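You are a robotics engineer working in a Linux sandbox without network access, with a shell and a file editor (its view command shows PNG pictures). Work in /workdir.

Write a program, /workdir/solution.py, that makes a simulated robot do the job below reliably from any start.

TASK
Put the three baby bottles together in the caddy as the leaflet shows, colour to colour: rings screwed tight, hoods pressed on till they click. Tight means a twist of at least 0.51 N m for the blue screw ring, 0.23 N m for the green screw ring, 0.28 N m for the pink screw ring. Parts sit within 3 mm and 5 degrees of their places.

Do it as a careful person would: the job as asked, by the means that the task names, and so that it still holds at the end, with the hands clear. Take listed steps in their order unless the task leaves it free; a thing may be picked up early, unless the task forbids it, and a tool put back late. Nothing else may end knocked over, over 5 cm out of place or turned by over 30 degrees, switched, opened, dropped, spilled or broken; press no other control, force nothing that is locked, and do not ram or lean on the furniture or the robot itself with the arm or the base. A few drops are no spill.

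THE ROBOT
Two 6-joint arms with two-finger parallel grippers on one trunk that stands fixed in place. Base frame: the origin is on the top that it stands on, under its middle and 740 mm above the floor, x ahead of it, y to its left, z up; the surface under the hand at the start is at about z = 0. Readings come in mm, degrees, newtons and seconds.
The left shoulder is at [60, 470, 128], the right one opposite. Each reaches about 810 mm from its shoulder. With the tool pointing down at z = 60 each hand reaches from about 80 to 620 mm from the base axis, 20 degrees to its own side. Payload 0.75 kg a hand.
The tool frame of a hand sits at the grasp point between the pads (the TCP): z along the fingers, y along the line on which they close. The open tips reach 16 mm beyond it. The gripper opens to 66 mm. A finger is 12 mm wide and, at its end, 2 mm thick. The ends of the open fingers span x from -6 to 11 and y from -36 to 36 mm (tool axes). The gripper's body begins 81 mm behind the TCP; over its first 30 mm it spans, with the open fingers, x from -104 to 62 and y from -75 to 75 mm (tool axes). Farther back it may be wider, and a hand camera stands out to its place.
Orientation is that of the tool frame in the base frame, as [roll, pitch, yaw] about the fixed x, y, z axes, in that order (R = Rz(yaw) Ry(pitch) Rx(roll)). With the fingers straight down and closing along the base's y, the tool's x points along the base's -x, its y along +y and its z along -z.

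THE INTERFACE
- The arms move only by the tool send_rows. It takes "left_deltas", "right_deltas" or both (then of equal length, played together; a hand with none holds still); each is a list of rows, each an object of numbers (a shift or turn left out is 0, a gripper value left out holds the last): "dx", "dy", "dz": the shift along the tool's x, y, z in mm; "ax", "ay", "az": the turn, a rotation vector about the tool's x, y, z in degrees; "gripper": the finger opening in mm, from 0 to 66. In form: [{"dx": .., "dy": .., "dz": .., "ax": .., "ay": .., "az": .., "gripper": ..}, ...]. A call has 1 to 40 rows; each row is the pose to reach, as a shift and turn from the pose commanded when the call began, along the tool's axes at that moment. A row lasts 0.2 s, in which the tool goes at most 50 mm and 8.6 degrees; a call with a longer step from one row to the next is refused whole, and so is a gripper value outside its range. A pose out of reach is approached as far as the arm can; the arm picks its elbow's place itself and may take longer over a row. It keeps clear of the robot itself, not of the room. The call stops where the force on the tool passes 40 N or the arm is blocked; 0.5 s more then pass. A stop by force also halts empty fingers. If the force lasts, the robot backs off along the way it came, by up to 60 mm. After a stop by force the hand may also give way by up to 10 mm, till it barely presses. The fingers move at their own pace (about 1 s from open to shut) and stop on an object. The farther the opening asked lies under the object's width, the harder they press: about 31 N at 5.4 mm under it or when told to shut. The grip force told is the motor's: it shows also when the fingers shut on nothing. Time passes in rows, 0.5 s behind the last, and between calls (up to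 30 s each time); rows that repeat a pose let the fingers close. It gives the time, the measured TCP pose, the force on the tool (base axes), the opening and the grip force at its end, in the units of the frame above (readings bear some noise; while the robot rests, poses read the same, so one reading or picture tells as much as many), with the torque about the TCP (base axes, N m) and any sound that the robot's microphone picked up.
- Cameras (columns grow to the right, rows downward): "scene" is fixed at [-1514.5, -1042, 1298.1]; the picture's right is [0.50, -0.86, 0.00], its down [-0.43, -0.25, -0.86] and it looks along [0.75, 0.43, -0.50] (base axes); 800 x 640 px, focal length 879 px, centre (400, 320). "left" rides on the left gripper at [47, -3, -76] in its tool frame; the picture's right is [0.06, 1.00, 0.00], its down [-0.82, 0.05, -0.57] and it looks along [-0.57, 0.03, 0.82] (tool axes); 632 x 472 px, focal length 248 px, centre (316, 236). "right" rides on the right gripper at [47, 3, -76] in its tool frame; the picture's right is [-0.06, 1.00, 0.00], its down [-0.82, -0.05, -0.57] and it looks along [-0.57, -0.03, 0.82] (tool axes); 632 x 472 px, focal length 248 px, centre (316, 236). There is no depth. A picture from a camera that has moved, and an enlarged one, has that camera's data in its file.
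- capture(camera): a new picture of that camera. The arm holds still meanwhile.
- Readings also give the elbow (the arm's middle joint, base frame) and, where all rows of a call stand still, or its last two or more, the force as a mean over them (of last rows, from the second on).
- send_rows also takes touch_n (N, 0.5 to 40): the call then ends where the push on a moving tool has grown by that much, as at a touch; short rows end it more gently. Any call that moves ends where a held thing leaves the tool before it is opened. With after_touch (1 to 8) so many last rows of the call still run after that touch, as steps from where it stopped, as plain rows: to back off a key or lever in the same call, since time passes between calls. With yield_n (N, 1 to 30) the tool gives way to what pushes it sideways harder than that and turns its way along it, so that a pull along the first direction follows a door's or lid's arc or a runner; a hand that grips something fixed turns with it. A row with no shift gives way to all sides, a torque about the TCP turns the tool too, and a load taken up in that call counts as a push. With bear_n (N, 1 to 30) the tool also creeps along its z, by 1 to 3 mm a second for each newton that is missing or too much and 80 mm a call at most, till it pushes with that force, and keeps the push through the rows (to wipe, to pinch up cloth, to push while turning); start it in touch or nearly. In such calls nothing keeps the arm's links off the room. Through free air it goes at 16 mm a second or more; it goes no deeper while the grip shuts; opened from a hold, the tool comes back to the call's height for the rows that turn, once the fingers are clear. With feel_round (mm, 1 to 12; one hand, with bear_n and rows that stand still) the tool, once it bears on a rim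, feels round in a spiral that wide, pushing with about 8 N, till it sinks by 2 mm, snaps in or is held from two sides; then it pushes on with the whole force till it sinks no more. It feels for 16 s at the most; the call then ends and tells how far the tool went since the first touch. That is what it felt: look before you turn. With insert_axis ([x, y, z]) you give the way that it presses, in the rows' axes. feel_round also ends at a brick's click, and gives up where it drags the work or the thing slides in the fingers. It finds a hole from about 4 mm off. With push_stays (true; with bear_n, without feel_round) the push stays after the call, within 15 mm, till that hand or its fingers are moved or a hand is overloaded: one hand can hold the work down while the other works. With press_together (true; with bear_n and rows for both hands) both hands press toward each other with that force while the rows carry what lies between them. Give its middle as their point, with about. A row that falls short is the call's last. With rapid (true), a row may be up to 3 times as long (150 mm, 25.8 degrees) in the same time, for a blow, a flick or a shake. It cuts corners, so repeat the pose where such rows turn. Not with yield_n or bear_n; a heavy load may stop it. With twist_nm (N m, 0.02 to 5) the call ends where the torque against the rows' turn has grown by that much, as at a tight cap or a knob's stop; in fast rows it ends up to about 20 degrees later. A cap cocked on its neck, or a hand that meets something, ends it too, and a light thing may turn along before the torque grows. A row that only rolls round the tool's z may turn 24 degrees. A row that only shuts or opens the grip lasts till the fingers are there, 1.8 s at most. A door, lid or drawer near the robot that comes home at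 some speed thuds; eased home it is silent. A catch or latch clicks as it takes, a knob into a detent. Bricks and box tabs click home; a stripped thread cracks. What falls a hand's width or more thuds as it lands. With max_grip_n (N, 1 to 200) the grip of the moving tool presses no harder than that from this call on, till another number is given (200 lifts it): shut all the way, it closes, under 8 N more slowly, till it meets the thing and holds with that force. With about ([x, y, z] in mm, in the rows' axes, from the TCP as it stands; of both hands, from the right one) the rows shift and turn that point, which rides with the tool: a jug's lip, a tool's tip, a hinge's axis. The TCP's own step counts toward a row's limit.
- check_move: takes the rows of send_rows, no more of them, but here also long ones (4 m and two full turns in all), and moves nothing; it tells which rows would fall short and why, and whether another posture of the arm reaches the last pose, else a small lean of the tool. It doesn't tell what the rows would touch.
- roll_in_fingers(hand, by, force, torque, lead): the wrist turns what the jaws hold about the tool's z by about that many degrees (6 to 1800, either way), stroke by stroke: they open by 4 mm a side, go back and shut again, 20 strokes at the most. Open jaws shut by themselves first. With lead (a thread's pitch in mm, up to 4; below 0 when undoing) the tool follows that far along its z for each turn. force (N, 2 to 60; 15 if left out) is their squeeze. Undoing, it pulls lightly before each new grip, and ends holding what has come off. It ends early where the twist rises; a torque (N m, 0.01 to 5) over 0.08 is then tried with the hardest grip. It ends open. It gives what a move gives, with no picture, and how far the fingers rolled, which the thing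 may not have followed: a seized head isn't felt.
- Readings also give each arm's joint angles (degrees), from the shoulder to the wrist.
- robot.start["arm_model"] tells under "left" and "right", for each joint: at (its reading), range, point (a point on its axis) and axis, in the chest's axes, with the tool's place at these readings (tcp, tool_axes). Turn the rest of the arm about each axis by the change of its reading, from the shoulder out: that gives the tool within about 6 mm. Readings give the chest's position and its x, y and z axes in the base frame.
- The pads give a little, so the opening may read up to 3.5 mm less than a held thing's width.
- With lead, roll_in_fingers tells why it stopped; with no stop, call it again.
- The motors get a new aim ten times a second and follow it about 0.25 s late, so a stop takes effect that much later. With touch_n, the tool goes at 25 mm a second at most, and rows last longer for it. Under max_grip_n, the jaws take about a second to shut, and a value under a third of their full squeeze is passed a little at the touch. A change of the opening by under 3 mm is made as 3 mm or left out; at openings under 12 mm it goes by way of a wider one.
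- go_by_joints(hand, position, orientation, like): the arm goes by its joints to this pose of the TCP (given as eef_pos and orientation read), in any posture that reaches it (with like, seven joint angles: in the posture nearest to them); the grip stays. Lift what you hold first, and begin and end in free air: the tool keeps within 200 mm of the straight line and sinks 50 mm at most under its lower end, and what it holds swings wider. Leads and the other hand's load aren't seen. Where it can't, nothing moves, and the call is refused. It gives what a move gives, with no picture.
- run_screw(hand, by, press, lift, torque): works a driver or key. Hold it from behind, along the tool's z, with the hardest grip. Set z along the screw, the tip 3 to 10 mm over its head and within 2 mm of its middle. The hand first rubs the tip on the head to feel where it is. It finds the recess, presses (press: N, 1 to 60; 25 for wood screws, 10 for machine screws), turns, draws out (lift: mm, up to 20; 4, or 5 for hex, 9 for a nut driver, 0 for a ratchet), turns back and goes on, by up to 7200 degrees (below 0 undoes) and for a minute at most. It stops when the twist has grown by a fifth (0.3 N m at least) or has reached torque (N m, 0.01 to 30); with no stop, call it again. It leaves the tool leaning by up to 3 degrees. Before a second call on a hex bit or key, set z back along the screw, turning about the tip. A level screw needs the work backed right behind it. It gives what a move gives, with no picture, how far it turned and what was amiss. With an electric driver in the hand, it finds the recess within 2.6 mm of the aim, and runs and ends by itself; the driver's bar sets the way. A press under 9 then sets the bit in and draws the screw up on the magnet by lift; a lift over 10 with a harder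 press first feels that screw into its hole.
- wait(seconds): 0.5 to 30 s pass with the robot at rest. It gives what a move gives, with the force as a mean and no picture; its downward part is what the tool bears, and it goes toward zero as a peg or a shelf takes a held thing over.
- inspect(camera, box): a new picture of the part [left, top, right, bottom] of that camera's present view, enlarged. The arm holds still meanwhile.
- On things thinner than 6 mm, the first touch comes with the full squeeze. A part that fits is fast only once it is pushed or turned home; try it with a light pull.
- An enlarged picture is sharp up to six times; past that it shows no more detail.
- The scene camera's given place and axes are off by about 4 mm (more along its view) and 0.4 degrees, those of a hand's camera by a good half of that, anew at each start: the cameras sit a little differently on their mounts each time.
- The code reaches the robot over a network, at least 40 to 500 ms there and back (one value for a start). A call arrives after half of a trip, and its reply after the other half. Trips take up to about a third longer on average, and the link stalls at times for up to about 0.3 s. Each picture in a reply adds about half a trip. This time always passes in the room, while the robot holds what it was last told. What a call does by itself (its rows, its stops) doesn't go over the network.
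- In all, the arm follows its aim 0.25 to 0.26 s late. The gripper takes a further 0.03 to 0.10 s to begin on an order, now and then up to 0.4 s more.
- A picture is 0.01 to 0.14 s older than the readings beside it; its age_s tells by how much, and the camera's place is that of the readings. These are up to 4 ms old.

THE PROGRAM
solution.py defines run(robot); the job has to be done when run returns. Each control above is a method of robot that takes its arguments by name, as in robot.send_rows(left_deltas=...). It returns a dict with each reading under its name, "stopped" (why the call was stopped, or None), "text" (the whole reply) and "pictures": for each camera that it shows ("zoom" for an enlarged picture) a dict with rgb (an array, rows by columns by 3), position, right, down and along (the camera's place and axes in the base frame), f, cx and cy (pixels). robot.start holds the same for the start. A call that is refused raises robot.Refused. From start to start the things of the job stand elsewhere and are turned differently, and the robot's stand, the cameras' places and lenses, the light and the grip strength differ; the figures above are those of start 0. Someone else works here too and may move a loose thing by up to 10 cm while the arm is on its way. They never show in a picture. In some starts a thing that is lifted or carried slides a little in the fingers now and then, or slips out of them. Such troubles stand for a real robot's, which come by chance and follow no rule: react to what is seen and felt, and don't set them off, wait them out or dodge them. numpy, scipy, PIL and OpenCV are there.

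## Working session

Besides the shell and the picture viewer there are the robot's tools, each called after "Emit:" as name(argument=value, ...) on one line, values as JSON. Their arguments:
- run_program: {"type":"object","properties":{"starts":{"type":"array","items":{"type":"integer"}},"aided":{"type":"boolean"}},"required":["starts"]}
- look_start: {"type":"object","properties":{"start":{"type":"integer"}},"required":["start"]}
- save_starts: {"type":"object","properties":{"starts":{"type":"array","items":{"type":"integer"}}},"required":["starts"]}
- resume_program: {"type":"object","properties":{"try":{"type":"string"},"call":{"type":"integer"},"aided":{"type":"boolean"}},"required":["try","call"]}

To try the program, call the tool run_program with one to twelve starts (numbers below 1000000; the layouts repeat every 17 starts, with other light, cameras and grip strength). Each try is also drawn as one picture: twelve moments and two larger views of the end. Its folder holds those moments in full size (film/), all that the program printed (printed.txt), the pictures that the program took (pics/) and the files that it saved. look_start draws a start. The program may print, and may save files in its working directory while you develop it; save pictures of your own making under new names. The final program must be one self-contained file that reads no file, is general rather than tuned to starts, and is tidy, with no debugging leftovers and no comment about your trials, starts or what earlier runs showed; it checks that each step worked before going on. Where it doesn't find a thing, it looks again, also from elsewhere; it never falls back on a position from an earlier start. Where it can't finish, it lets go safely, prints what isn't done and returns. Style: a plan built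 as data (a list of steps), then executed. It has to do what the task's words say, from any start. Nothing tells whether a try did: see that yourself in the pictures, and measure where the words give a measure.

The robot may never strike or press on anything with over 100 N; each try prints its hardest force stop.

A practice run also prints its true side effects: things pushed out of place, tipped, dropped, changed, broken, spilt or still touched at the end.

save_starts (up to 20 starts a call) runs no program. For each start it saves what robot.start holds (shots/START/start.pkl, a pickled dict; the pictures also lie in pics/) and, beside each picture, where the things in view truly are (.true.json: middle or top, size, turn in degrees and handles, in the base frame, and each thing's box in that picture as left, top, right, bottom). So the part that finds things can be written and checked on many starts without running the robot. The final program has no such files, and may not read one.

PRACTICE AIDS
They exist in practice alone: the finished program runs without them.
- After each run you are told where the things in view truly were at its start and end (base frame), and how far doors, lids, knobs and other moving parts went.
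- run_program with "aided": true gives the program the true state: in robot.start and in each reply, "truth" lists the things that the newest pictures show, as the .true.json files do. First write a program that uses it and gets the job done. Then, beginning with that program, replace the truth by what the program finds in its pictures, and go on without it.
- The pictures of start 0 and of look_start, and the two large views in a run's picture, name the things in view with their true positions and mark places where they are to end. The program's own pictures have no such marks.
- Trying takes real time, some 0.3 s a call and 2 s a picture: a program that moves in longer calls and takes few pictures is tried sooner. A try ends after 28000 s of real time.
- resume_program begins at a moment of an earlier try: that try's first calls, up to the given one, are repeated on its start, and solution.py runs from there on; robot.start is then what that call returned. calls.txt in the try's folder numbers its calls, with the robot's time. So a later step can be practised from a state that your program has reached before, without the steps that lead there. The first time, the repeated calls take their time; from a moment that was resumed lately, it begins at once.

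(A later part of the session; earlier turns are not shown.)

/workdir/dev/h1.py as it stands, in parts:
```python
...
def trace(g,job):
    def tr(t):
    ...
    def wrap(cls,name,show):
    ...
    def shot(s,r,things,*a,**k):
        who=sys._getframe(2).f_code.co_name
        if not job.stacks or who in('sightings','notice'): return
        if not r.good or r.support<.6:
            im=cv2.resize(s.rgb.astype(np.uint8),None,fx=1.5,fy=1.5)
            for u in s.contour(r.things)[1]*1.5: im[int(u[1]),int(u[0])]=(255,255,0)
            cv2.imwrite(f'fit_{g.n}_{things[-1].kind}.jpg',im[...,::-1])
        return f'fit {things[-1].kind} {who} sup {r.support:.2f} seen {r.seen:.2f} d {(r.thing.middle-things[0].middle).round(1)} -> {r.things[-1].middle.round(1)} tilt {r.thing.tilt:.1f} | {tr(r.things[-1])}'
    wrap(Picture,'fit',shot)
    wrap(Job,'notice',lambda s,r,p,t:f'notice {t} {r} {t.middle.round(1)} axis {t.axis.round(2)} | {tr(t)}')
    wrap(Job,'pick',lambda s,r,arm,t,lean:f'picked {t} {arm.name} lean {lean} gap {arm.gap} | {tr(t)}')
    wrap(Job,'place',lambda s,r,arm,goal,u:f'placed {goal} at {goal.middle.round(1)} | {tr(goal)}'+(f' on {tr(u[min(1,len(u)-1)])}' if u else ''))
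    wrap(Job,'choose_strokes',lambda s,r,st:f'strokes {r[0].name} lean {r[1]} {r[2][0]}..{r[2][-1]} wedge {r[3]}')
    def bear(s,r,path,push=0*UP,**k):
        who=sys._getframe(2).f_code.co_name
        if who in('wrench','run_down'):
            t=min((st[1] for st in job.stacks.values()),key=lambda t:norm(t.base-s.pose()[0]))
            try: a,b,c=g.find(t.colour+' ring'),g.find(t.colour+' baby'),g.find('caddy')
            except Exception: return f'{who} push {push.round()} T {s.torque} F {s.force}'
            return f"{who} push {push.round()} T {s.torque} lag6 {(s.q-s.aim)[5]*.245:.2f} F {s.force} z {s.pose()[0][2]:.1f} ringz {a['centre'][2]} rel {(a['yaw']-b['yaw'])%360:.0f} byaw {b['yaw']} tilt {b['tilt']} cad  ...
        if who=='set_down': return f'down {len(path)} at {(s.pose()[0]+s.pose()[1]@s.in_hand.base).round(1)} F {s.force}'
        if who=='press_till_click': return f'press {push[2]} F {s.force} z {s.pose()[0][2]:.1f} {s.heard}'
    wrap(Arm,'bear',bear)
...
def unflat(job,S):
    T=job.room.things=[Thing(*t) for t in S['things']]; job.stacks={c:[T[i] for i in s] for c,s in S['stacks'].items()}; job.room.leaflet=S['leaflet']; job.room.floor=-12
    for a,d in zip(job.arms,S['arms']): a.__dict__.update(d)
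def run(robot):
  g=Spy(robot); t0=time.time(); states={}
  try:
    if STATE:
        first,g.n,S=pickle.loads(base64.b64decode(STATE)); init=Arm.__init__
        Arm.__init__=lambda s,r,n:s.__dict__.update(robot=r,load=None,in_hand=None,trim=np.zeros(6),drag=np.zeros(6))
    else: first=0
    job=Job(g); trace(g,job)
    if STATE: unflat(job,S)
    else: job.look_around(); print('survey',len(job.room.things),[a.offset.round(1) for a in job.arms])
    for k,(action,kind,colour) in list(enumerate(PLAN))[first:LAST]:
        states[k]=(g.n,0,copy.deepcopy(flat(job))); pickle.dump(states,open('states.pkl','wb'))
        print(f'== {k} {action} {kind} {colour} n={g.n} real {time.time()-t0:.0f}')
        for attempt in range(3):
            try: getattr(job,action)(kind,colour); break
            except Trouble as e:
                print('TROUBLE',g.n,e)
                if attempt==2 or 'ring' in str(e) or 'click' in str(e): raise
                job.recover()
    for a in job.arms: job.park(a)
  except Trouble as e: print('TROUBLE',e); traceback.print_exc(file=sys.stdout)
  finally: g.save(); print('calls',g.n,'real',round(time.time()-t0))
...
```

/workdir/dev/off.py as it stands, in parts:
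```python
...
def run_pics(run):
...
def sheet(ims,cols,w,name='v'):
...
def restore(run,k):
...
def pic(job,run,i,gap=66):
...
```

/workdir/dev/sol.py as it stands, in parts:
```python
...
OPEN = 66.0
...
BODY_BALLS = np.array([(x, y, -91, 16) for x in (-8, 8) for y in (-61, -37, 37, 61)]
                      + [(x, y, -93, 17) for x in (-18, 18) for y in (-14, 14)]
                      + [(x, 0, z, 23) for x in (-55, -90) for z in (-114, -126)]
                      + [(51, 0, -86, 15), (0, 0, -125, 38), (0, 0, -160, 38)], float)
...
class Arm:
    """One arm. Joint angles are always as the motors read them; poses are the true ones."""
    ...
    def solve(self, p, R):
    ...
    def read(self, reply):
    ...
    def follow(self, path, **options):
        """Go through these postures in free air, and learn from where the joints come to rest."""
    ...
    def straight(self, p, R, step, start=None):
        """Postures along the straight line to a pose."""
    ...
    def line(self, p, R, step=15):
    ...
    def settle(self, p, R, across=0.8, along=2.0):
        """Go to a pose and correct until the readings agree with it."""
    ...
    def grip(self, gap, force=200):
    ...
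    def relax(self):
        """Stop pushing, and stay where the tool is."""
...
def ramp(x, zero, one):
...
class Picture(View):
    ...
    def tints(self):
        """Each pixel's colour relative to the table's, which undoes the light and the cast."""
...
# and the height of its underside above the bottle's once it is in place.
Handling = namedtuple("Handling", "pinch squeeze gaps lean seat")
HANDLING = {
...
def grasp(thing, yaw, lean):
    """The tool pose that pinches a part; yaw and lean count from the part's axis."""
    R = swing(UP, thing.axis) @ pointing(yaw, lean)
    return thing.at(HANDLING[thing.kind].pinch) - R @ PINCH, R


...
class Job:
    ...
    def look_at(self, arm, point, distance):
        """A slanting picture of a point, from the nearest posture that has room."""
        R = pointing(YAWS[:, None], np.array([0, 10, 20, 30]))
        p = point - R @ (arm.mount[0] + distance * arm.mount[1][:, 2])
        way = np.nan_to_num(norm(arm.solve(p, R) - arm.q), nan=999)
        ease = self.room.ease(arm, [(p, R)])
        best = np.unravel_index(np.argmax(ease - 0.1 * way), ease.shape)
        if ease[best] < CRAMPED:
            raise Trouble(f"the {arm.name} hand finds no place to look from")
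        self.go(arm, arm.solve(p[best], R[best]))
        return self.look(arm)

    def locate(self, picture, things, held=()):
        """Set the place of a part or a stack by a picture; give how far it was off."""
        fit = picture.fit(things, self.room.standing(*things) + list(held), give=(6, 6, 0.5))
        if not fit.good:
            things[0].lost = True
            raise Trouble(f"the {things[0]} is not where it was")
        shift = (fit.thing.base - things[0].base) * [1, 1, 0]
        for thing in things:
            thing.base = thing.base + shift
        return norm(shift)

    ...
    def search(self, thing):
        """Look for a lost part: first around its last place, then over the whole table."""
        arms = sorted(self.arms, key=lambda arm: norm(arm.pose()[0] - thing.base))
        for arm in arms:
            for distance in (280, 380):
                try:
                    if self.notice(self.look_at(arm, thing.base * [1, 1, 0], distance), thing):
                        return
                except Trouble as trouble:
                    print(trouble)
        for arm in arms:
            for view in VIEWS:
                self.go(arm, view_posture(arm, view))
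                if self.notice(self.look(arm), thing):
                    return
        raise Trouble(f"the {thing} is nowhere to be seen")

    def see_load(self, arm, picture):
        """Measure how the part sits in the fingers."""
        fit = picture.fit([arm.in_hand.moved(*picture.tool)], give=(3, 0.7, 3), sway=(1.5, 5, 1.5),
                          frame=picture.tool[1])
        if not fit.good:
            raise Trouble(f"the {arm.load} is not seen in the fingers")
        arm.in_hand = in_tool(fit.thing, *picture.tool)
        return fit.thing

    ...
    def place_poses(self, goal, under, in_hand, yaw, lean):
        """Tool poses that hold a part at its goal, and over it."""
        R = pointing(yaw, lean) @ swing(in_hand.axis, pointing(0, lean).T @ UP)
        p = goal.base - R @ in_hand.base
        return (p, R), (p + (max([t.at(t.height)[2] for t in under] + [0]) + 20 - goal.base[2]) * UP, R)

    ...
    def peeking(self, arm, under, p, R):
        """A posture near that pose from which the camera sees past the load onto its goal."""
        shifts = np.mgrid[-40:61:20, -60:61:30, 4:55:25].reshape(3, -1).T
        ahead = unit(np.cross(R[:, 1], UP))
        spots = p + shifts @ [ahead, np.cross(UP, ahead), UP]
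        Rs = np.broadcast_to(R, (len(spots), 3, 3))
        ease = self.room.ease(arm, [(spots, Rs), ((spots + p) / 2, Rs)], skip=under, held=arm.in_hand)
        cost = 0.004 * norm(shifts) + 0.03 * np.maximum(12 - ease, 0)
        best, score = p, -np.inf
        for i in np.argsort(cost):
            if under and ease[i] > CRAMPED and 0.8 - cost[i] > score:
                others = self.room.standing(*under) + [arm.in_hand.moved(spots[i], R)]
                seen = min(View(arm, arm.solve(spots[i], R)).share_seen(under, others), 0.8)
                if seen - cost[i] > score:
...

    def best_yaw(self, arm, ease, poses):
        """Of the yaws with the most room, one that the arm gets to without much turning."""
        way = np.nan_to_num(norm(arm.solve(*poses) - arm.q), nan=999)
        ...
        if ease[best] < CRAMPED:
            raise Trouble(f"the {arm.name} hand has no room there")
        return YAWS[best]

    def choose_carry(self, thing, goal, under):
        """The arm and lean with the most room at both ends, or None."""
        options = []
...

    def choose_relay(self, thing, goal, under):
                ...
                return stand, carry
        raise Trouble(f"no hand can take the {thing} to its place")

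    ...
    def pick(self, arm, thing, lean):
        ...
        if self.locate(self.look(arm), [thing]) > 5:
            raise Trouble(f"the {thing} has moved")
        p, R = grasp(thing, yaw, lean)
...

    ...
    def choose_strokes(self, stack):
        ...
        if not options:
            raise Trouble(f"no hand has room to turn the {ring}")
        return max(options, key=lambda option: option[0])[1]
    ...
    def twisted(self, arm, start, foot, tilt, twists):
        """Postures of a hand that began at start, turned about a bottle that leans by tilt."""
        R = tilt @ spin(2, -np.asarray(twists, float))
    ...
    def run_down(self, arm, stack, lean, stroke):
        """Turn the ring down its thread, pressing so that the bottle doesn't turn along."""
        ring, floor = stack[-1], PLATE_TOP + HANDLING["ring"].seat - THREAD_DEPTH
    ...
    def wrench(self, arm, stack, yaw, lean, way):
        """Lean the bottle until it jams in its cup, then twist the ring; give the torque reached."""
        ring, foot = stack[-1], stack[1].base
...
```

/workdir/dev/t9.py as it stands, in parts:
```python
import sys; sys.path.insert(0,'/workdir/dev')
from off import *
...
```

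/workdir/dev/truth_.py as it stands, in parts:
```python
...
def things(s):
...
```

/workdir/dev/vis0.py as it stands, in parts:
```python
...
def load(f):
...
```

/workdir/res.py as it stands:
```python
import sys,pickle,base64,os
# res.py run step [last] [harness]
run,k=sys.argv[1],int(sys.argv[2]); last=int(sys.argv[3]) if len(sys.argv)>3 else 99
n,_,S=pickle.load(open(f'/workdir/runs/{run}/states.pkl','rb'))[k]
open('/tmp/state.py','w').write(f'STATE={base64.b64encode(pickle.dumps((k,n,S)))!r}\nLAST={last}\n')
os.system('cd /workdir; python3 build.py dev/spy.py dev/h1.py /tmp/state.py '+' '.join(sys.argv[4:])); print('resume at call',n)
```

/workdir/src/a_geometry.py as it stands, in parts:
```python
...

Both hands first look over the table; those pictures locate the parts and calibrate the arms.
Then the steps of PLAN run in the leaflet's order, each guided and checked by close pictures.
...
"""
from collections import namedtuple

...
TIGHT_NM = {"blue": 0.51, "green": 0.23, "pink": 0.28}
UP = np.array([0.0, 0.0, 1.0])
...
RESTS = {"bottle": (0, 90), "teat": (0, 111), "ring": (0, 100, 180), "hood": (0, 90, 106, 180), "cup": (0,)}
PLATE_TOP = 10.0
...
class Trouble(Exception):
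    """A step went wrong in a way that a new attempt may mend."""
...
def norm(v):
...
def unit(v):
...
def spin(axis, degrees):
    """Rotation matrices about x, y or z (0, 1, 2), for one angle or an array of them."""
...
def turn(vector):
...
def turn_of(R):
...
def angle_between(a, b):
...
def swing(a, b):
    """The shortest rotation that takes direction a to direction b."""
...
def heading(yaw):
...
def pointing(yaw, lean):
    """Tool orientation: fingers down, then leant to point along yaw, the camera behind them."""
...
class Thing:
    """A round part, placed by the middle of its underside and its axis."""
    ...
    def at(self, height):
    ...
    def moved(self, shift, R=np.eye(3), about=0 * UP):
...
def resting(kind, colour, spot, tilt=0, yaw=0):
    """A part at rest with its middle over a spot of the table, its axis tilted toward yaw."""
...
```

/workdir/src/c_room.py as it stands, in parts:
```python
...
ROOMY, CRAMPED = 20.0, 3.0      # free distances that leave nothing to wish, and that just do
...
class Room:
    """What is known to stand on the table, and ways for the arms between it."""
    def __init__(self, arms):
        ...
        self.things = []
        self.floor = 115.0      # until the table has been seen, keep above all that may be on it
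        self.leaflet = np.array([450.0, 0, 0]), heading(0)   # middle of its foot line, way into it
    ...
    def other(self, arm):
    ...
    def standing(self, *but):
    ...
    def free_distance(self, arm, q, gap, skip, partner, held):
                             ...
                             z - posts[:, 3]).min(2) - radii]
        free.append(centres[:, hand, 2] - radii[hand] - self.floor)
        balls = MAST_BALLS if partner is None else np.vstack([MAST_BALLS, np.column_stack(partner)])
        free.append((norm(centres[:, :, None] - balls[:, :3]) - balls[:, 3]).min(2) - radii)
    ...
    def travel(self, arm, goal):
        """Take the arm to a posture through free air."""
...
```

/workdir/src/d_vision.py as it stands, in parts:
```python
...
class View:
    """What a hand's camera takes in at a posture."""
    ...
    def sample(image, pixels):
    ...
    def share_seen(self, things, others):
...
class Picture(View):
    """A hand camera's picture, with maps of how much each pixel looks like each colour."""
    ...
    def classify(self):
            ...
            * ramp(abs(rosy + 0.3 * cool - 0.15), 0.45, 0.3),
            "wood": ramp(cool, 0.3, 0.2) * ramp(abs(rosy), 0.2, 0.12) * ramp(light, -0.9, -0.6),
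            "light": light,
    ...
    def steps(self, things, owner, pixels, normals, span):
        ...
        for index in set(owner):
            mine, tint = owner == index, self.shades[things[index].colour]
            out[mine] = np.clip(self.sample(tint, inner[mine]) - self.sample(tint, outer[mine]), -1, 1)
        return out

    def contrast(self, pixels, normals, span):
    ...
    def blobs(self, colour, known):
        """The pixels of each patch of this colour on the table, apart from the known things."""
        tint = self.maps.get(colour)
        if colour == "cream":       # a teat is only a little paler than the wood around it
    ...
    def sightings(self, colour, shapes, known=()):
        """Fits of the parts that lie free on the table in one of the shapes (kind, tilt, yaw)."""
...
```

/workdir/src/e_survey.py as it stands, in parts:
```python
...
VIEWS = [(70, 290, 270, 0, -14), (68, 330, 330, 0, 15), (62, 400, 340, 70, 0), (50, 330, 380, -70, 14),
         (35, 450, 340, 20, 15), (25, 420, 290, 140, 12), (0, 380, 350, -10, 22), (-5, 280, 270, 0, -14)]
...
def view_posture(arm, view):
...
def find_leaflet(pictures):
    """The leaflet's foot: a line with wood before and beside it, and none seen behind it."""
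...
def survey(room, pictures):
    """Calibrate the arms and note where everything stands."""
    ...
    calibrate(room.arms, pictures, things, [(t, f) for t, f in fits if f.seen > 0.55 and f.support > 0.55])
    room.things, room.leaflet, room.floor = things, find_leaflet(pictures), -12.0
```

View /workdir/pics/v.png

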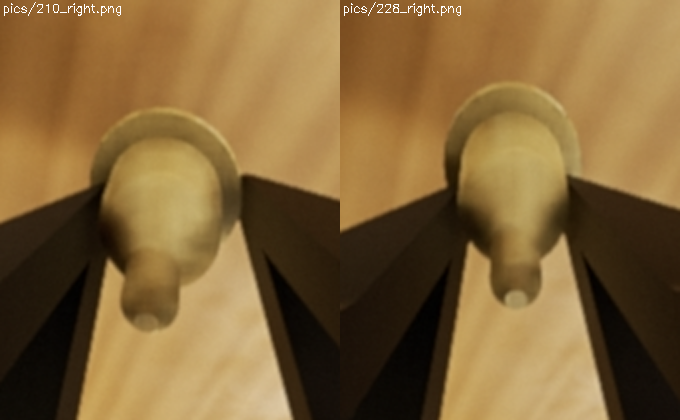

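```bash
cd /workdir; cp runs/033_start14/states.pkl runs/034_start14/; cat > dev/t10.py <<'E'
import sys; sys.path.insert(0,'/workdir/dev')
from off import *
job=restore('033_start14',4); ims=[]
for run,name,gap in [('033_start14','184',25.6),('033_start14','212',25.6),('033_start14','240',25.6),('034_start14','228',18.2)]:
    i=[k for k,(h,f) in enumerate(run_pics(run)) if f'/{name}_' in f][0]
    p=pic(job,run,i,gap); c,r,l=p.tints()
    cr=lambda a:a[100:280,250:380]
    g=lambda a,lo,hi:np.repeat((ramp(cr(a),lo,hi)*255)[...,None],3,2).astype(np.uint8)
    ims+=[cr(p.rgb).astype(np.uint8),g(c,-.4,.6),g(r,-.4,.4),g(l,-2,.5),g(p.shades['cream'],-4,3)]
    for y in (160,170,190,210,230,250): print(name,y,np.round([c[y,316],r[y,316],l[y,316]],2).tolist(),end=' | ')
    print()
sheet(ims,10,160)
E
python3 dev/t10.py
```

```text
184 160 [0.10000000149011612, -0.05999999865889549, 0.12999999523162842] | 184 170 [0.1599999964237213, -0.029999999329447746, 0.23000000417232513] | 184 190 [0.23999999463558197, -0.009999999776482582, 0.30000001192092896] | 184 210 [0.20000000298023224, -0.029999999329447746, 0.25999999046325684] | 184 230 [-0.019999999552965164, -0.03999999910593033, -0.10000000149011612] | 184 250 [0.07999999821186066, -0.019999999552965164, -0.009999999776482582] | 
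212 160 [-0.07000000029802322, -0.07000000029802322, -0.3400000035762787] | 212 170 [-0.05999999865889549, -0.05999999865889549, -0.1599999964237213] | 212 190 [0.019999999552965164, -0.05999999865889549, -0.10000000149011612] | 212 210 [0.019999999552965164, -0.05000000074505806, -0.1599999964237213] | 212 230 [-0.07000000029802322, -0.05999999865889549, -0.27000001072883606] | 212 250 [-0.10000000149011612, -0.03999999910593033, -0.44999998807907104] | 
240 160 [-0.07000000029802322, -0.05000000074505806, -0.4399999976158142] | 240 170 [-0.05000000074505806, -0.03999999910593033, -0.23000000417232513] | 240 190 [-0.009999999776482582, -0.05000000074505806, -0.07000000029802322] | 240 210 [0.009999999776482582, -0.03999999910593033, -0.17000000178813934] | 240 230 [-0.05999999865889549, -0.03999999910593033, -0.5299999713897705] | 240 250 [-0.12999999523162842, 0.019999999552965164, -0.30000001192092896] | 
228 160 [0.019999999552965164, -0.09000000357627869, 0.019999999552965164] | 228 170 [0.05999999865889549, -0.07999999821186066, 0.05000000074505806] | 228 190 [0.029999999329447746, -0.07000000029802322, -0.029999999329447746] | 228 210 [-0.05999999865889549, -0.05999999865889549, -0.1599999964237213] | 228 230 [-0.12999999523162842, -0.03999999910593033, -0.5199999809265137] | 228 250 [0.09000000357627869, -0.019999999552965164, 0.07000000029802322] | 
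```

View /workdir/pics/v.png

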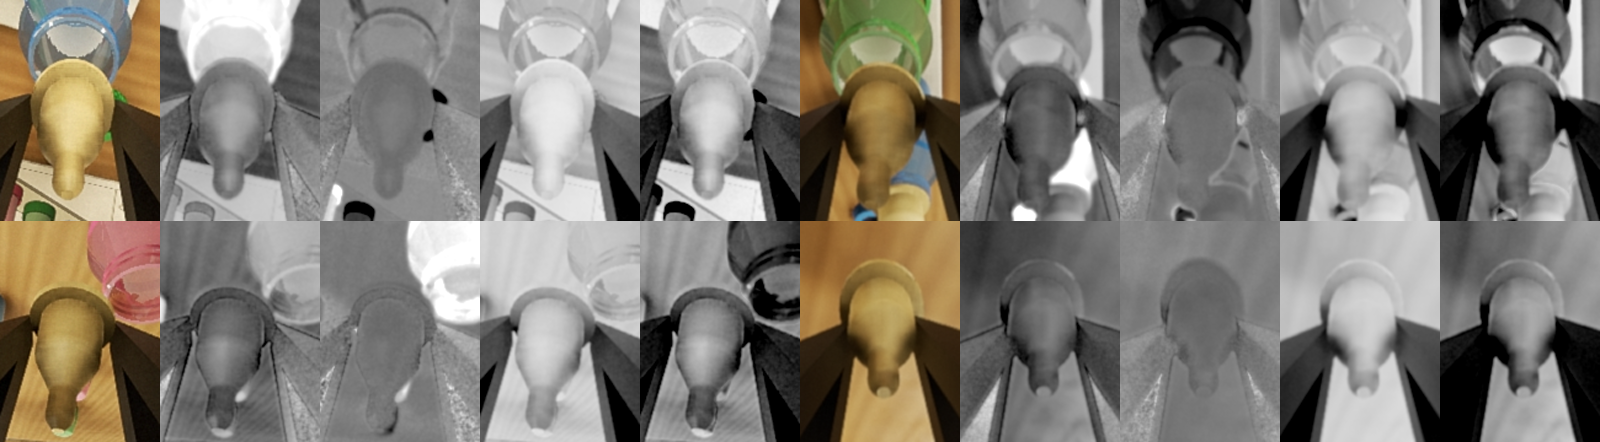

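```bash
cd /workdir; python3 - <<'E'
s=open('src/d_vision.py').read()
s=s.replace('''            "wood": ramp(cool, 0.3, 0.2)''','''            "cream": ramp(abs(rosy + 0.05), 0.12, 0.07) * ramp(cool, 0.36, 0.26) * ramp(light, -1.2, -0.8),
            "wood": ramp(cool, 0.3, 0.2)''')
s=s.replace('''            mine, tint = owner == index, self.shades[things[index].colour]
            out[mine] = np.clip(self.sample(tint, inner[mine]) - self.sample(tint, outer[mine]), -1, 1)
''','''            mine, thing = owner == index, things[index]
            tint = self.shades[thing.colour]
            out[mine] = np.clip(self.sample(tint, inner[mine]) - self.sample(tint, outer[mine]), -1, 1)
            if thing.kind == "teat" and thing.middle[2] > 45:   # its background may be paler or darker
                edge = ramp(self.contrast(pixels[mine], normals[mine], span), 0.3, 1.3)
                out[mine] = self.sample(self.maps["cream"], inner[mine]) * (edge + 0.3) - 0.3
''')
s=s.replace("tint = self.maps.get(colour)","tint = self.maps[colour]")
open('src/d_vision.py','w').write(s)

s=open('src/c_room.py').read()
s=s.replace('''        free.append(centres[:, hand, 2] - radii[hand] - self.floor)
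''','''        low = np.arange(len(radii)) < len(radii) - len(BODY_BALLS) - 12    # fingers and load may go low
        free.append((centres[..., 2] - radii - self.floor + 12 * low)[:, hand])
''')
s=s.replace("self.floor = 115.0 ","self.floor = 127.0 ")
open('src/c_room.py','w').write(s)
s=open('src/e_survey.py').read()
s=s.replace("find_leaflet(pictures), -12.0","find_leaflet(pictures), 0.0")
open('src/e_survey.py','w').write(s)
E
sed -i 's/floor=-12/floor=0/g' dev/off.py dev/h1.py
cat > src/f_job.py <<'E'


# ---------------------------------------------------------------- grasps

PINCH = np.array([2.5, 0.0, 8.0])       # the middle of the pads, in the tool frame
YAWS = np.arange(0.0, 360, 10)
LEANS = (0, 10, 20, 30, 40, -10, -20, -30)
BACK = 65.0                             # how far from a part the hand stops to look at it

# Where a part is pinched, how hard (N), the opening that shows it is held, the handiest lean, the
# height of its underside above the bottle's once in place, and a tilt from which it drops upright.
Handling = namedtuple("Handling", "pinch squeeze gaps lean seat righting")
HANDLING = {
    "bottle": Handling(68, 200, (44, 53), 20, 0, 8),
    "teat": Handling(18.5, 12, (13, 23), 10, 103, 25),
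    "ring": Handling(11.5, 200, (42, 53), 0, 101, 40),
    "hood": Handling(14, 200, (38, 54), 10, 99, 20),
}
THREAD_LEAD, THREAD_DEPTH = 4.0, 6.0


def grasp(thing, yaw, lean):
    """The tool pose that pinches a part; yaw and lean count from the part's axis."""
    R = swing(UP, thing.axis) @ pointing(yaw, lean)
    return thing.at(HANDLING[thing.kind].pinch) - R @ PINCH, R


def in_tool(thing, p, R):
    return thing.moved(-R.T @ p, R.T)


def backed(p, R, distance):
    return p - distance * R[..., 2], R


def level_jaws(ease, R):
    """Rule out the poses in which the fingers close upward or downward."""
    return np.where(abs(R[..., 2, 1]) < 0.2, ease - 20 * abs(R[..., 2, 1]), -99)


def place_poses(goal, under, in_hand, yaw, lean):
    """Tool poses that hold a part at its goal, and over it."""
    R = grasp(goal, yaw, lean)[1] @ swing(in_hand.axis, pointing(0, lean).T @ UP)
    p = goal.base - R @ in_hand.base
    rise = max([t.at(t.height)[2] - goal.base[2] for t in under] + [0]) + 20
    return (p, R), (p + rise * UP, R)


class Planner:
    """Chooses hands, grasps and places by the room that they leave."""

    def __init__(self, room):
        self.room = room

    def pick_ease(self, arm, thing, lean):
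        p, R = grasp(thing, YAWS, lean)
        return level_jaws(self.room.ease(arm, [backed(p, R, BACK), (p + 35 * UP, R), (p, R)], skip=[thing]), R)

    def place_ease(self, arm, thing, goal, under, lean, in_hand=None):
        in_hand = in_hand or in_tool(goal, *grasp(goal, 0, lean))
        down, over = place_poses(goal, under, in_hand, YAWS, lean)
        ease = np.minimum(self.room.ease(arm, [over], skip=[thing, *under], held=in_hand),
                          self.room.ease(arm, [down, backed(*down, 45)], skip=[thing, *under]))
        return level_jaws(ease, down[1])

    def best_yaw(self, arm, ease, poses):
        """Of the yaws with the most room, one that the arm gets to without much turning."""
        way = np.nan_to_num(norm(arm.solve(*poses) - arm.q), nan=999)
        around = np.minimum(np.roll(ease, 1), np.roll(ease, -1)).clip(0)
        best = np.argmax(ease + 0.2 * around - 0.02 * way - 99 * (ease < CRAMPED))
        if ease[best] < CRAMPED:
            raise Trouble(f"the {arm.name} hand has no room there")
        return YAWS[best]

    def grasps(self, thing):
        """The arms and leans that can pick a part up, and how much room each has."""
        leans = LEANS if thing.tilt < 20 else range(-170, 180, 10)
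        options = [(arm, lean, self.pick_ease(arm, thing, lean).max())
                   for arm in self.room.arms for lean in leans]
        return [option for option in options if option[2] > CRAMPED]

    def carry(self, thing, grasps, goal, under=()):
        """The arm and lean with the most room at both ends, or None."""
        options = []
        for arm, lean, start in grasps:
            end = self.place_ease(arm, thing, goal, under, lean).max()
            if end > CRAMPED and (lean in LEANS or not under):
                reach = max(norm(t.base - arm.shoulder) for t in (thing, goal))
                odd = abs(lean - HANDLING[thing.kind].lean) if thing.tilt < 20 else 0
                options.append((min(start, end) + 0.3 * (start + end) - 0.01 * reach - 0.25 * odd, (arm, lean)))
        return max(options, key=lambda option: option[0])[1] if options else None

    def free_spots(self, thing, *near):
        """Empty spots of the table, spread out, and first those on the way between the points."""
        spots = np.insert(np.mgrid[150:480:30, -540:541:30].reshape(2, -1).T, 2, 0, 1).astype(float)
        free = np.min([norm((spots - t.middle)[:, :2]) - t.radius for t in self.room.standing(thing)], 0)
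        cost = sum(norm(spots - point) for point in near) - 4 * free.clip(0, 110)
        chosen = []
        for i in np.argsort(cost):
            if free[i] > 60 and all(norm(spots[i] - spot) > 45 for spot in chosen):
                chosen.append(spots[i])
        return chosen[:25]

    def relay(self, thing, grasps, goal, under):
        """Where to put a part down on the way: nearer its goal, upright, or better turned to be righted."""
        spots = self.free_spots(thing, thing.middle, goal.base)
        tilts = [0] if thing.tilt < 20 else [0, HANDLING[thing.kind].righting, RESTS[thing.kind][1]]
        for tilt in tilts:
            for spot in spots:
                inward = self.room.arms[int(spot[1] < 0)].shoulder - spot
                yaw = np.degrees(np.arctan2(inward[1], inward[0]))
                for yaw in yaw + np.array([0, 60, -60, 180] if tilt else [0]):
                    stand = resting(thing.kind, thing.colour, spot, tilt, yaw)
                    carry = self.carry(thing, grasps, stand)
                    if carry and (thing.tilt > 20 or self.carry(thing, self.grasps(stand), goal, under)):
                        return stand, carry
        raise Trouble(f"no hand can take the {thing} to its place")

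    def peeking(self, arm, under, p, R):
        """A posture near that pose from which the camera sees past the load onto its goal."""
        shifts = np.mgrid[-40:61:20, -60:61:30, 4:55:25].reshape(3, -1).T
        ahead = unit(np.cross(R[:, 1], UP))
        spots = p + shifts @ [ahead, np.cross(UP, ahead), UP]
        Rs = np.broadcast_to(R, (len(spots), 3, 3))
        ease = self.room.ease(arm, [(spots, Rs), ((spots + p) / 2, Rs)], skip=under, held=arm.in_hand)
        cost = 0.004 * norm(shifts) + 0.03 * np.maximum(12 - ease, 0)
        best, score = p, -np.inf
        for i in np.argsort(cost):
            if ease[i] > CRAMPED and 0.8 - cost[i] > score:
                others = self.room.standing(*under) + [arm.in_hand.moved(spots[i], R)]
                seen = min(View(arm, arm.solve(spots[i], R)).share_seen(under, others), 0.8)
                if seen - cost[i] > score:
                    best, score = spots[i], seen - cost[i]
        return arm.solve(best, R)

    def viewpoint(self, arm, point, distance, leans, unlike=()):
        """A near posture with room to look at a point, from another side than the given places."""
        R = pointing(YAWS[:, None], np.array(leans))
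        p = point - R @ (arm.mount[0] + distance * arm.mount[1][:, 2])
        way = np.nan_to_num(norm(arm.solve(p, R) - arm.q), nan=999)
        ease = self.room.ease(arm, [(p, R)])
        eyes = unit((p + R @ arm.mount[0] - point)[..., :2])
        alike = sum(np.maximum(80 - angle_between(eyes, unit((eye - point)[:2])), 0) for eye in unlike)
        best = np.unravel_index(np.argmax(ease - 0.1 * way - 0.5 * alike - 99 * (ease < CRAMPED)), ease.shape)
        if ease[best] < CRAMPED:
            raise Trouble(f"the {arm.name} hand finds no place to look from")
        return arm.solve(p[best], R[best])

    def strokes(self, stack, ways):
        """Arm, lean, the yaws of a clockwise stroke, and the yaw and way of leaning for the last twist."""
        ring, options = stack[-1], []
        for arm in self.room.arms:
            for lean in LEANS:
                pose = grasp(ring, YAWS, lean)
                free = self.room.ease(arm, [pose, backed(*pose, BACK)], skip=stack)
                for way in ways:
                    leant = ring.moved(0, turn(11 * np.cross(UP, way)), stack[1].base)
                    ease = np.minimum(free, self.room.ease(arm, [grasp(leant, YAWS, lean)], skip=stack))
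                    ease = np.min([np.roll(ease, k) for k in range(4)], 0)
                    best = np.argmax(ease)
                    if ease[best] > 0:
                        after, before = (np.argmin(np.roll(free, -best)[order] > CRAMPED)
                                         for order in (slice(None), slice(None, None, -1)))
                        stroke = YAWS[best] + 10 * np.arange(max(after - 1, 0), -max(before, 3) - 1, -1)
                        score = min(ease[best], 12) + min(len(stroke), 18) / 3 - 0.4 * abs(lean) - norm(
                            ring.base - arm.shoulder) / 100
                        options.append((score, (arm, lean, stroke, YAWS[best], way)))
        if not options:
            raise Trouble(f"no hand has room to turn the {ring}")
        return max(options, key=lambda option: option[0])[1]


# ---------------------------------------------------------------- the job

class Job:
    def __init__(self, robot):
        self.robot = robot
        self.arms = [Arm(robot, "left"), Arm(robot, "right")]
        self.room = Room(self.arms)
        self.planner = Planner(self.room)
        self.stacks = {}        # for each colour its cup and what stands in it, from the bottom up
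        self.busy = self.arms[0]

    def loose(self):
        return self.room.standing(*sum(self.stacks.values(), []))

    def park(self, arm):
        posture = view_posture(arm, VIEWS[-1])
        if norm(arm.q - posture) > 5:
            self.busy = arm
            self.room.travel(arm, posture)

    def go(self, arm, posture):
        self.park(self.room.other(arm))
        self.busy = arm
        self.room.travel(arm, posture)

    # -- looking

    def capture(self, arm):
        return Picture(arm, self.robot.capture(camera=arm.name)["pictures"][arm.name])

    def look_around(self):
        pictures = []
        for arm in sorted(self.arms, key=lambda arm: -arm.q[0]):
            for view in VIEWS:
                self.go(arm, view_posture(arm, view))
                pictures.append(self.capture(arm))
        survey(self.room, pictures)
        self.stacks = {t.colour: [t] for t in self.room.things if t.kind == "cup"}

    def look(self, arm):
        """Take a picture, and note any loose part in it that is no longer where it was."""
        picture = self.capture(arm)
        picture.classify()
        held = [arm.in_hand.moved(*picture.tool)] if arm.load else []
        for thing in self.loose():
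            others = self.room.standing(thing) + held
            if not thing.lost and norm(thing.middle - picture.eye) < 350 and picture.share_seen([thing], others) > 0.8:
                thing.lost = picture.fit([thing], others, give=(4, 4, 3)).support < 0.35
            if thing.lost:
                self.notice(picture, thing, others)
        return picture

    def notice(self, picture, thing, others):
        """Look for a lost part in a picture: on the table, or askew on what it was over."""
        shapes = [(thing.kind, tilt, yaw) for tilt in RESTS[thing.kind]
                  for yaw in (range(0, 360, 20) if tilt % 180 else [0])]
        fits = list(picture.sightings(thing.colour, shapes, others))
        for fit in fits:
            tilt = min(RESTS[thing.kind], key=lambda tilt: abs(tilt - fit.thing.tilt))
            yaw = np.degrees(np.arctan2(fit.thing.axis[1], fit.thing.axis[0]))
            fit.thing = resting(thing.kind, thing.colour, fit.thing.middle, tilt, yaw)
        for stack in self.stacks.values():
            if norm((stack[0].base - thing.middle)[:2]) < 35 and thing.base[2] > 5:
                seat = self.seat(thing, stack)
                fits += [picture.fit([seat.moved(0, turn(tilt * heading(yaw)), seat.base)], others, (3, 3, 5), (8, 8, 0))
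                         for tilt in (12, 30, 50) for yaw in range(0, 360, 45)]
        fits = [fit for fit in fits if fit.support > 0.65 and fit.seen > 0.5]
        if fits:
            thing.put(max(fits, key=lambda fit: fit.support - norm(fit.thing.base - thing.base) / 2000).thing)

    def search(self, thing):
        """Look for a lost part: first around its last place, then over the whole table."""
        arms, eyes = sorted(self.arms, key=lambda arm: norm(arm.pose()[0] - thing.base)), []
        for arm in arms:
            for distance in (270, 340):
                with suppress(Trouble):
                    point = np.r_[thing.middle[:2], 40]
                    self.go(arm, self.planner.viewpoint(arm, point, distance, (-10, 0, 10), eyes))
                    eyes.append(self.look(arm).eye)
                if not thing.lost:
                    return
        for arm in arms:
            for view in VIEWS:
                self.go(arm, view_posture(arm, view))
                self.look(arm)
                if not thing.lost:
                    return
        print(f"the {thing} is nowhere to be seen")
        thing.lost = False

    def locate(self, picture, things, held=()):
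        """Set the place of a part or a stack by a picture."""
        fit = picture.fit(things, self.room.standing(*things) + list(held), give=(6, 6, 0.5), sway=(0.2, 0.2, 5))
        if not fit.good:
            things[0].lost = True
            raise Trouble(f"the {things[0]} is not where it was")
        shift = (fit.thing.base - things[0].base) * [1, 1, 0]
        for thing, found in zip(things, fit.things):
            thing.base, thing.lost = thing.base + shift, False
            if thing.tilt > 20:
                thing.axis = found.axis

    def see_load(self, arm, picture):
        """Measure how the part sits in the fingers."""
        fit = picture.fit([arm.in_hand.moved(*picture.tool)], give=(3, 0.7, 3), sway=(1.5, 5, 1.5),
                          frame=picture.tool[1])
        if not fit.good:
            raise Trouble(f"the {arm.load} is not seen in the fingers")
        arm.in_hand = in_tool(fit.thing, *picture.tool)
        return fit.thing

    def check_top(self, arm, stack):
        """By slanting pictures: whether the top part of a stack sits in its place."""
        top, eyes = stack[-1], []
        for _ in range(3):
            self.go(arm, self.planner.viewpoint(arm, stack[1].at(100 if len(stack) > 2 else 60), 185, (20, 30), eyes))
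            picture = self.look(arm)
            eyes.append(picture.eye)
            self.locate(picture, stack)
            fit = picture.fit([top], self.room.standing(top), give=(1, 1, 4), sway=(3, 3, 0))
            if (fit.support > (0.7 if top.kind == "teat" else 0.45) and fit.thing.tilt < 5
                    and norm(fit.thing.middle - top.middle) < 3):
                return True
        return False

    # -- picking and placing

    def seat(self, thing, stack):
        return Thing(thing.kind, thing.colour, [*stack[-1].base[:2], PLATE_TOP + HANDLING[thing.kind].seat])

    def pick(self, arm, thing, lean):
        yaw = self.planner.best_yaw(arm, self.planner.pick_ease(arm, thing, lean), grasp(thing, YAWS, lean))
        self.go(arm, arm.solve(*backed(*grasp(thing, yaw, lean), BACK)))
        for distance, leeway in ((35, 15), (8, 5)):
            before = thing.moved(0)
            self.locate(self.look(arm), [thing])
            if norm(thing.base - before.base) > leeway or angle_between(thing.axis, before.axis) > 20:
                raise Trouble(f"the {thing} has moved")
            p, R = grasp(thing, yaw, lean)
            arm.line(*backed(p, R, (p - arm.pose()[0]) @ R[:, 2] - 8))
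            arm.line(*backed(p, R, distance))
        arm.settle(p, R, 1.2, 1.5)
        pose = arm.pose()
        arm.grip(0, HANDLING[thing.kind].squeeze)
        self.check_hold(arm, thing)
        arm.load, arm.lean, held = thing, lean, in_tool(thing, *pose)
        arm.in_hand = held.moved([0, -held.at(HANDLING[thing.kind].pinch)[1], 0])
        if thing.kind == "teat":
            arm.in_hand.dent = np.array([0, 1 - (arm.gap + 2.3) / 24.8, 0])
        arm.line(p + 35 * UP, R, 10)

    def check_hold(self, arm, thing):
        low, high = HANDLING[thing.kind].gaps
        if not low < arm.gap < high:
            raise Trouble(f"the {thing} is not in the fingers")

    def poses_at(self, arm, goal, under, yaw=None):
        """The yaw with which to put the load down, and the tool's poses at its goal and over it."""
        if yaw is None:
            ease = self.planner.place_ease(arm, arm.load, goal, under, arm.lean, arm.in_hand)
            yaw = self.planner.best_yaw(arm, ease, place_poses(goal, under, arm.in_hand, YAWS, arm.lean)[1])
        return yaw, *place_poses(goal, under, arm.in_hand, yaw, arm.lean)

    def place(self, arm, stack):
        """Put the load on top of a stack."""
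        thing = arm.load
        for _ in range(4):
            before, axis = self.seat(thing, stack), arm.in_hand.axis
            yaw, _, over = self.poses_at(arm, before, stack)
            self.go(arm, self.planner.peeking(arm, stack, *over))
            self.check_hold(arm, thing)
            picture = self.look(arm)
            self.locate(picture, stack, [self.see_load(arm, picture)])
            goal = self.seat(thing, stack)
            if norm(goal.base - before.base) > 10 or angle_between(axis, arm.in_hand.axis) > 10:
                continue
            _, (p, R), over = self.poses_at(arm, goal, stack, yaw)
            arm.line(*over)
            arm.settle(over[0] - 12 * UP, R, 0.8, 3)
            if self.set_down(arm, p, R, [1.5, 2.5, 3.5]) and (thing.kind != "hood" or self.click(arm, p, R)):
                return self.let_go(arm, goal)
            arm.line(*over)
        raise Trouble(f"the {thing} does not go into its place")

    def lay_down(self, arm, stand):
        """Put the load on the table, to be picked up anew."""
        thing = arm.load
        yaw, _, over = self.poses_at(arm, stand, [])
        self.go(arm, arm.solve(*over))
        with suppress(Trouble):
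            self.see_load(arm, self.look(arm))
        _, down, over = self.poses_at(arm, stand, [], yaw)
        arm.line(*over)
        self.set_down(arm, *down, [])
        self.let_go(arm, stand)
        thing.lost = True

    def set_down(self, arm, p, R, radii):
        """Lower the load; where it catches on a rim, rub it round at these radii until it slips in."""
        for _ in range(20):
            high = arm.pose()[0][2] - p[2]
            step = min(high + 3, 9)
            arm.bear(arm.straight(p + (high - step) * UP, R, 4))
            now = arm.pose()[0][2] - p[2]
            if now < 0 or now < 2.5 and step < 9:
                return True
            if high - now < 0.4 * step:
                if not radii:
                    break
                circle = radii.pop(0) * heading(np.arange(0, 361, 30))
                arm.bear(arm.solve(p + now * UP + np.vstack([circle, 0 * UP]), R), -6 * UP)
        return False

    def click(self, arm, p, R):
        """Press harder and harder until a click is heard."""
        for force in range(8, 37, 4):
            if "snap" not in arm.heard:
                arm.bear([arm.solve(p, R)] * 2, -force * UP)
        return "snap" in arm.heard

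    def let_go(self, arm, place):
        arm.relax()
        arm.grip(OPEN)
        arm.load.put(place)
        arm.load = arm.in_hand = None
        arm.line(*backed(*arm.pose(), 45))

    def put(self, kind, colour):
        """Fetch a part, by way of other places on the table if need be, and add it to its stack."""
        stack = self.stacks[colour]
        for _ in range(5):
            for thing in self.loose():
                if thing.lost:
                    self.search(thing)
            thing = min((t for t in self.loose() if t.kind == kind and t.colour in (colour, "cream")),
                        key=lambda t: norm(t.base - stack[0].base))
            goal, grasps = self.seat(thing, stack), self.planner.grasps(thing)
            carry = self.planner.carry(thing, grasps, goal, stack) if thing.tilt < 60 else None
            if carry:
                break
            stand, (arm, lean) = self.planner.relay(thing, grasps, goal, stack)
            self.pick(arm, thing, lean)
            self.lay_down(arm, stand)
        else:
            raise Trouble(f"the {thing} cannot be brought to stand")
        arm, lean = carry
        self.pick(arm, thing, lean)
        self.place(arm, stack)
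        if not self.check_top(arm, stack + [thing]):
            thing.lost = True
            raise Trouble(f"the {thing} does not sit in its place")
        stack.append(thing)

    def recover(self):
        """After trouble: get the hand clear and empty."""
        arm = self.busy
        if arm.load:
            try:
                arm.grip(0, HANDLING[arm.load.kind].squeeze)
                self.check_hold(arm, arm.load)
            except Trouble:
                arm.load.put(arm.in_hand.moved(*arm.pose()))
                arm.load.lost = True
                arm.load = arm.in_hand = None
        if not arm.load:
            arm.relax()
            arm.grip(OPEN)
        p, R = arm.pose()
        if p[2] < 200:
            with suppress(Trouble):
                arm.line(*((p + 45 * UP, R) if arm.load else backed(p, R, 50)))
        if arm.load:
            for spot in self.planner.free_spots(arm.load, p):
                for tilt in RESTS[arm.load.kind]:
                    stand = resting(arm.load.kind, arm.load.colour, spot, tilt)
                    if self.planner.place_ease(arm, arm.load, stand, [], arm.lean, arm.in_hand).max() > CRAMPED:
                        return self.lay_down(arm, stand)
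            raise Trouble(f"there is no place to put the {arm.load} down")

    # -- screwing a ring tight

    def take_ring(self, arm, ring, yaw, lean):
        arm.settle(*grasp(ring, yaw, lean), 1.5, 1.5)
        arm.grip(0)
        self.check_hold(arm, ring)
        arm.relax()

    def twisted(self, arm, start, foot, tilt, twists):
        """Postures of a hand that began at start, turned about a bottle that leans by tilt."""
        R = tilt @ spin(2, -np.asarray(twists, float))
        return arm.solve(foot + R @ (start[0] - foot), R @ start[1])

    def run_down(self, arm, stack, lean, stroke):
        """Turn the ring down its thread, pressing so that the bottle doesn't turn along."""
        ring, floor = stack[-1], PLATE_TOP + HANDLING["ring"].seat - THREAD_DEPTH
        left = 360 * (ring.base[2] - floor) / THREAD_LEAD + 70
        while left > 0:
            self.take_ring(arm, ring, stroke[0], lean)
            by = min(left, stroke[0] - stroke[-1])
            twists = np.linspace(0, by, int(by / 7) + 2)
            path = self.twisted(arm, arm.pose(), ring.base, np.eye(3), twists)
            arm.bear([path[0], *path], -14 * UP)
            arm.relax()
            arm.grip(OPEN - 4)
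            left -= by
            ring.base[2] = max(floor, ring.base[2] - by * THREAD_LEAD / 360)
            yaws = stroke[0] - twists[::-1]
            if left > 0:
                arm.follow(arm.solve(*grasp(ring, yaws, lean)))
        return yaws[0]

    def wrench(self, arm, stack, yaw, lean, way):
        """Lean the bottle until it jams in its cup, then twist the ring; give the torque reached."""
        ring, foot = stack[-1], stack[1].base
        wanted = 1.15 * TIGHT_NM[ring.colour] + 0.14
        self.take_ring(arm, ring, yaw, lean)
        start, tilt = arm.pose(), turn(7 * np.cross(UP, way))
        side, twist, torque = 17 * wanted, 0.0, 0.0
        arm.bear([arm.q] * 2, -15 * UP)
        while torque < wanted and twist < 30:
            push = side * way - min(2.8 * side, 30) * UP
            arm.bear(self.twisted(arm, start, foot, tilt, [twist] * 3), push)
            last, torque = torque, arm.torque @ tilt @ UP
            if twist > 4 and torque < last + 0.04:
                side = min(side + 1.5, 15)
            twist += np.clip((wanted - torque) / 0.08, 1.5, 4)
        twist = -turn_of(tilt.T @ arm.pose()[1] @ start[1].T)[2]
        upright = self.twisted(arm, (start[0] - 2 * UP, start[1]), foot, np.eye(3), [twist] * 2)
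        arm.bear(upright, -12 * UP)
        arm.relax()
        arm.grip(OPEN - 4)
        return torque >= wanted

    def tighten(self, kind, colour):
        stack = self.stacks[colour]
        ring, middle = stack[-1], self.stacks["green"][0].base
        ways = [unit(self.stacks[c][0].base - middle) for c in ("blue", "pink") if c != colour]
        arm, lean, stroke, yaw, way = self.planner.strokes(stack, ways)
        self.go(arm, arm.solve(*backed(*grasp(ring, stroke[0], lean), BACK)))
        self.locate(self.look(arm), stack)
        arm.line(*backed(*grasp(ring, stroke[0], lean), BACK - 10))
        arm.line(*backed(*grasp(ring, stroke[0], lean), 8))
        now = self.run_down(arm, stack, lean, stroke)
        arm.follow(arm.solve(*grasp(ring, np.linspace(now, yaw, int(abs(yaw - now) / 7) + 2), lean)))
        tight = self.wrench(arm, stack, yaw, lean, way)
        arm.line(*backed(*arm.pose(), 45))
        if not (self.check_top(arm, stack) and tight):
            raise Trouble(f"the {ring} is not tight")
E
sed -i 's/^from collections import namedtuple/from collections import namedtuple\nfrom contextlib import suppress/' src/a_geometry.py
python3 - <<'E'
s=open('/workdir/dev/h1.py').read()
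s=s.replace("if not job.stacks or who in('sightings','notice'): return","if not job.stacks or who in('sightings','notice','<listcomp>') or who=='look' and r.support>=.45: return")
s=s.replace("lambda s,r,p,t:f'notice {t} {r} ","lambda s,r,p,t,o:f'notice {t} {not t.lost} ")
s=s.replace("""wrap(Job,'place',lambda s,r,arm,goal,u:f'placed {goal} at {goal.middle.round(1)} | {tr(goal)}'+(f' on {tr(u[min(1,len(u)-1)])}' if u else ''))""","""wrap(Job,'let_go',lambda s,r,arm,goal:f'placed {goal} at {goal.middle.round(1)} | {tr(goal)}')
    wrap(Planner,'relay',lambda s,r,t,*a:f'relay {t} tilt {t.tilt:.0f} to {r[0].middle.round()} tilt {r[0].tilt:.0f} by {r[1][0].name} {r[1][1]}')""")
s=s.replace("wrap(Job,'choose_strokes',lambda s,r,st:","wrap(Planner,'strokes',lambda s,r,st,w:")
s=s.replace("who=='press_till_click'","who=='click'")
s=s.replace("if attempt==2 or 'ring' in str(e) or 'click' in str(e): raise","if attempt==2 or STOP and STOP in str(e): raise")
s+="STOP=None\n"
open('/workdir/dev/h1.py','w').write(s)
E
echo "STOP='not'" > dev/stop.py; python3 res.py 033_start14 4 99 dev/stop.py
```

```text
resume at call 163
```

Emit:
resume_program(try="runs/033_start14", call=163, aided=true)

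```text
start 14: the program ran to its end; ended at 303 s after 66 calls; force stops 0; side effects: none; picture: runs/035_start14/film.png
truly, at the start (base frame, mm): bottle caddy middle [332.0, -25.0, 17.0], turned -94.0 degrees; blue baby bottle middle [330.0, -273.0, 53.0], turned 10.0 degrees; bottle teat middle [256.0, 233.0, 20.0], turned -163.0 degrees; green baby bottle middle [176.0, -80.0, 53.0], turned -137.0 degrees; bottle teat middle [197.0, 5.0, 20.0], turned 69.0 degrees; pink baby bottle middle [435.0, -298.0, 53.0], turned -64.0 degrees; bottle teat middle [230.0, 109.0, 20.0], turned -54.0 degrees; blue screw ring middle [397.0, 216.0, 8.0], turned 137.0 degrees; blue bottle hood middle [229.0, -277.0, 26.0], turned -165.0 degrees; green screw ring middle [432.0, 102.0, 8.0], turned 38.0 degrees; green bottle hood middle [364.0, -540.0, 26.0], turned -125.0 degrees; pink screw ring middle [418.0, 372.0, 8.0], turned -166.0 degrees; pink bottle hood middle [346.0, -369.0, 26.0], turned 48.0 degrees; baby bottle leaflet middle [602.0, 36.0, 133.0], turned -94.0 degrees
truly, at the end (base frame, mm): bottle caddy middle [332.0, -25.0, 17.0], turned -94.0 degrees; blue baby bottle middle [339.0, 59.0, 63.0], turned 41.0 degrees; bottle teat middle [326.0, -106.0, 134.0], turned -140.0 degrees; green baby bottle middle [333.0, -25.0, 63.0], turned -156.0 degrees; bottle teat middle [331.0, -25.0, 133.0], turned 51.0 degrees; pink baby bottle middle [326.0, -108.0, 63.0], turned -34.0 degrees; bottle teat middle [339.0, 57.0, 133.0], turned -36.0 degrees; blue screw ring middle [397.0, 216.0, 8.0], turned 137.0 degrees; blue bottle hood middle [229.0, -277.0, 26.0], turned -165.0 degrees; green bottle hood middle [364.0, -540.0, 26.0],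 turned -125.0 degrees; pink bottle hood middle [346.0, -369.0, 26.0], turned 48.0 degrees; baby bottle leaflet middle [602.0, 36.0, 133.0], turned -94.0 degrees
334.2 -26.8 132.7] tilt 0.1 | [331.0, -25.0, 133.0] yaw 51.0 tilt 0
  [191] fit teat check_top sup 0.86 seen 0.97 d [-0.1 -0.2  0.6] -> [334.2 -27.1 133.1] tilt 0.3 | [331.0, -25.0, 133.0] yaw 51.0 tilt 0
== 5 put teat pink n=191 real 65
  [196] fit teat locate sup 0.76 seen 1.00 d [ 1.2 -0.7 -0.1] -> [260.8 230.3  19.4] tilt 0.0 | [256.0, 233.0, 20.0] yaw -163.0 tilt 0
  [199] fit teat locate sup 0.66 seen 1.00 d [0.4 0.8 0.1] -> [261.2 231.1  19.6] tilt 0.0 | [256.0, 233.0, 20.0] yaw -163.0 tilt 0
  [204] picked teat left lean 30 gap 18.6 | [258.0, 234.0, 56.0] yaw -159.0 tilt 1
  [207] fit teat see_load sup 0.48 seen 0.66 d [-0.7 -3.5 -0.5] -> [298.1 -93.8 181.7] tilt 2.7 | [297.0, -87.0, 185.0] yaw -140.0 tilt 1
  [207] fit bottle locate sup 0.77 seen 0.80 d [-1.3  2.3 -0.3] -> [ 327.  -108.9   62.6] tilt 0.1 | [326.0, -108.0, 63.0] yaw -34.0 tilt 0
  [217] down 3 at [ 327.2 -109.2  112.3] F [-2.2  3.9  3.7]
  [218] relax miss [ 327.1 -110.1  114.5] F [  6.3 -11.    3.7]
  [220] placed teat at [ 327.  -109.   132.5] | [326.0, -106.0, 134.0] yaw -140.0 tilt 18
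  [223] fit teat locate sup 0.70 seen 0.75 d [ 0.7 -1.   0. ] -> [ 327.7 -110.   132.5] tilt 0.0 | [326.0, -106.0, 134.0] yaw -140.0 tilt 18
  [223] fit teat check_top sup 0.54 seen 1.00 d [-0.2  0.1  1.8] -> [ 327.5 -109.9  134.3] tilt 2.8 | [326.0, -106.0, 134.0] yaw -140.0 tilt 18
  [226] fit teat look sup 0.36 seen 0.93 d [ 1.5 -1.   0.7] -> [ 329.2 -111.   133.2] tilt 0.0 | [326.0, -106.0, 134.0] yaw -140.0 tilt 18
  [226] fit teat locate sup 0.65 seen 1.00 d [-0.3 -0.1 -0.1] -> [ 327.3 -110.2  132.4] tilt 0.0 | [326.0, -106.0, 134.0] yaw -140.0 tilt 18
  [226] fit teat check_top sup 0.64 seen 0.97 d [0.8 0.6 1.5] -> [ 328.2 -109.6  134. ] tilt 10.0 | [326.0, -106.0, 134.0] yaw -140.0 tilt 18
  [229] fit teat locate sup 0.62 seen 1.00 d [-0.5 -0.1 -0.1] -> [ 327.  -110.   132.4] tilt 0.1 | [326.0, -106.0, 134.0] yaw -140.0 tilt 18
  [229] fit teat check_top sup 0.85 seen 0.93 d [0.9 1.5 1. ] -> [ 327.9 -108.7  133.5] tilt 14.8 | [326.0, -106.0, 134.0] yaw -140.0 tilt 18
TROUBLE 229 the teat does not sit in its place
TROUBLE the teat does not sit in its place
Traceback (most recent call last):
  File "solution.py", line 1587, in run
    try: getattr(job,action)(kind,colour); break
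         ~~~~~~~~~~~~~~~~~~~^^^^^^^^^^^^^
  File "solution.py", line 1399, in put
    raise Trouble(f"the {thing} does not sit in its place")
<run_path>.Trouble: the teat does not sit in its place
calls 229 real 145
```

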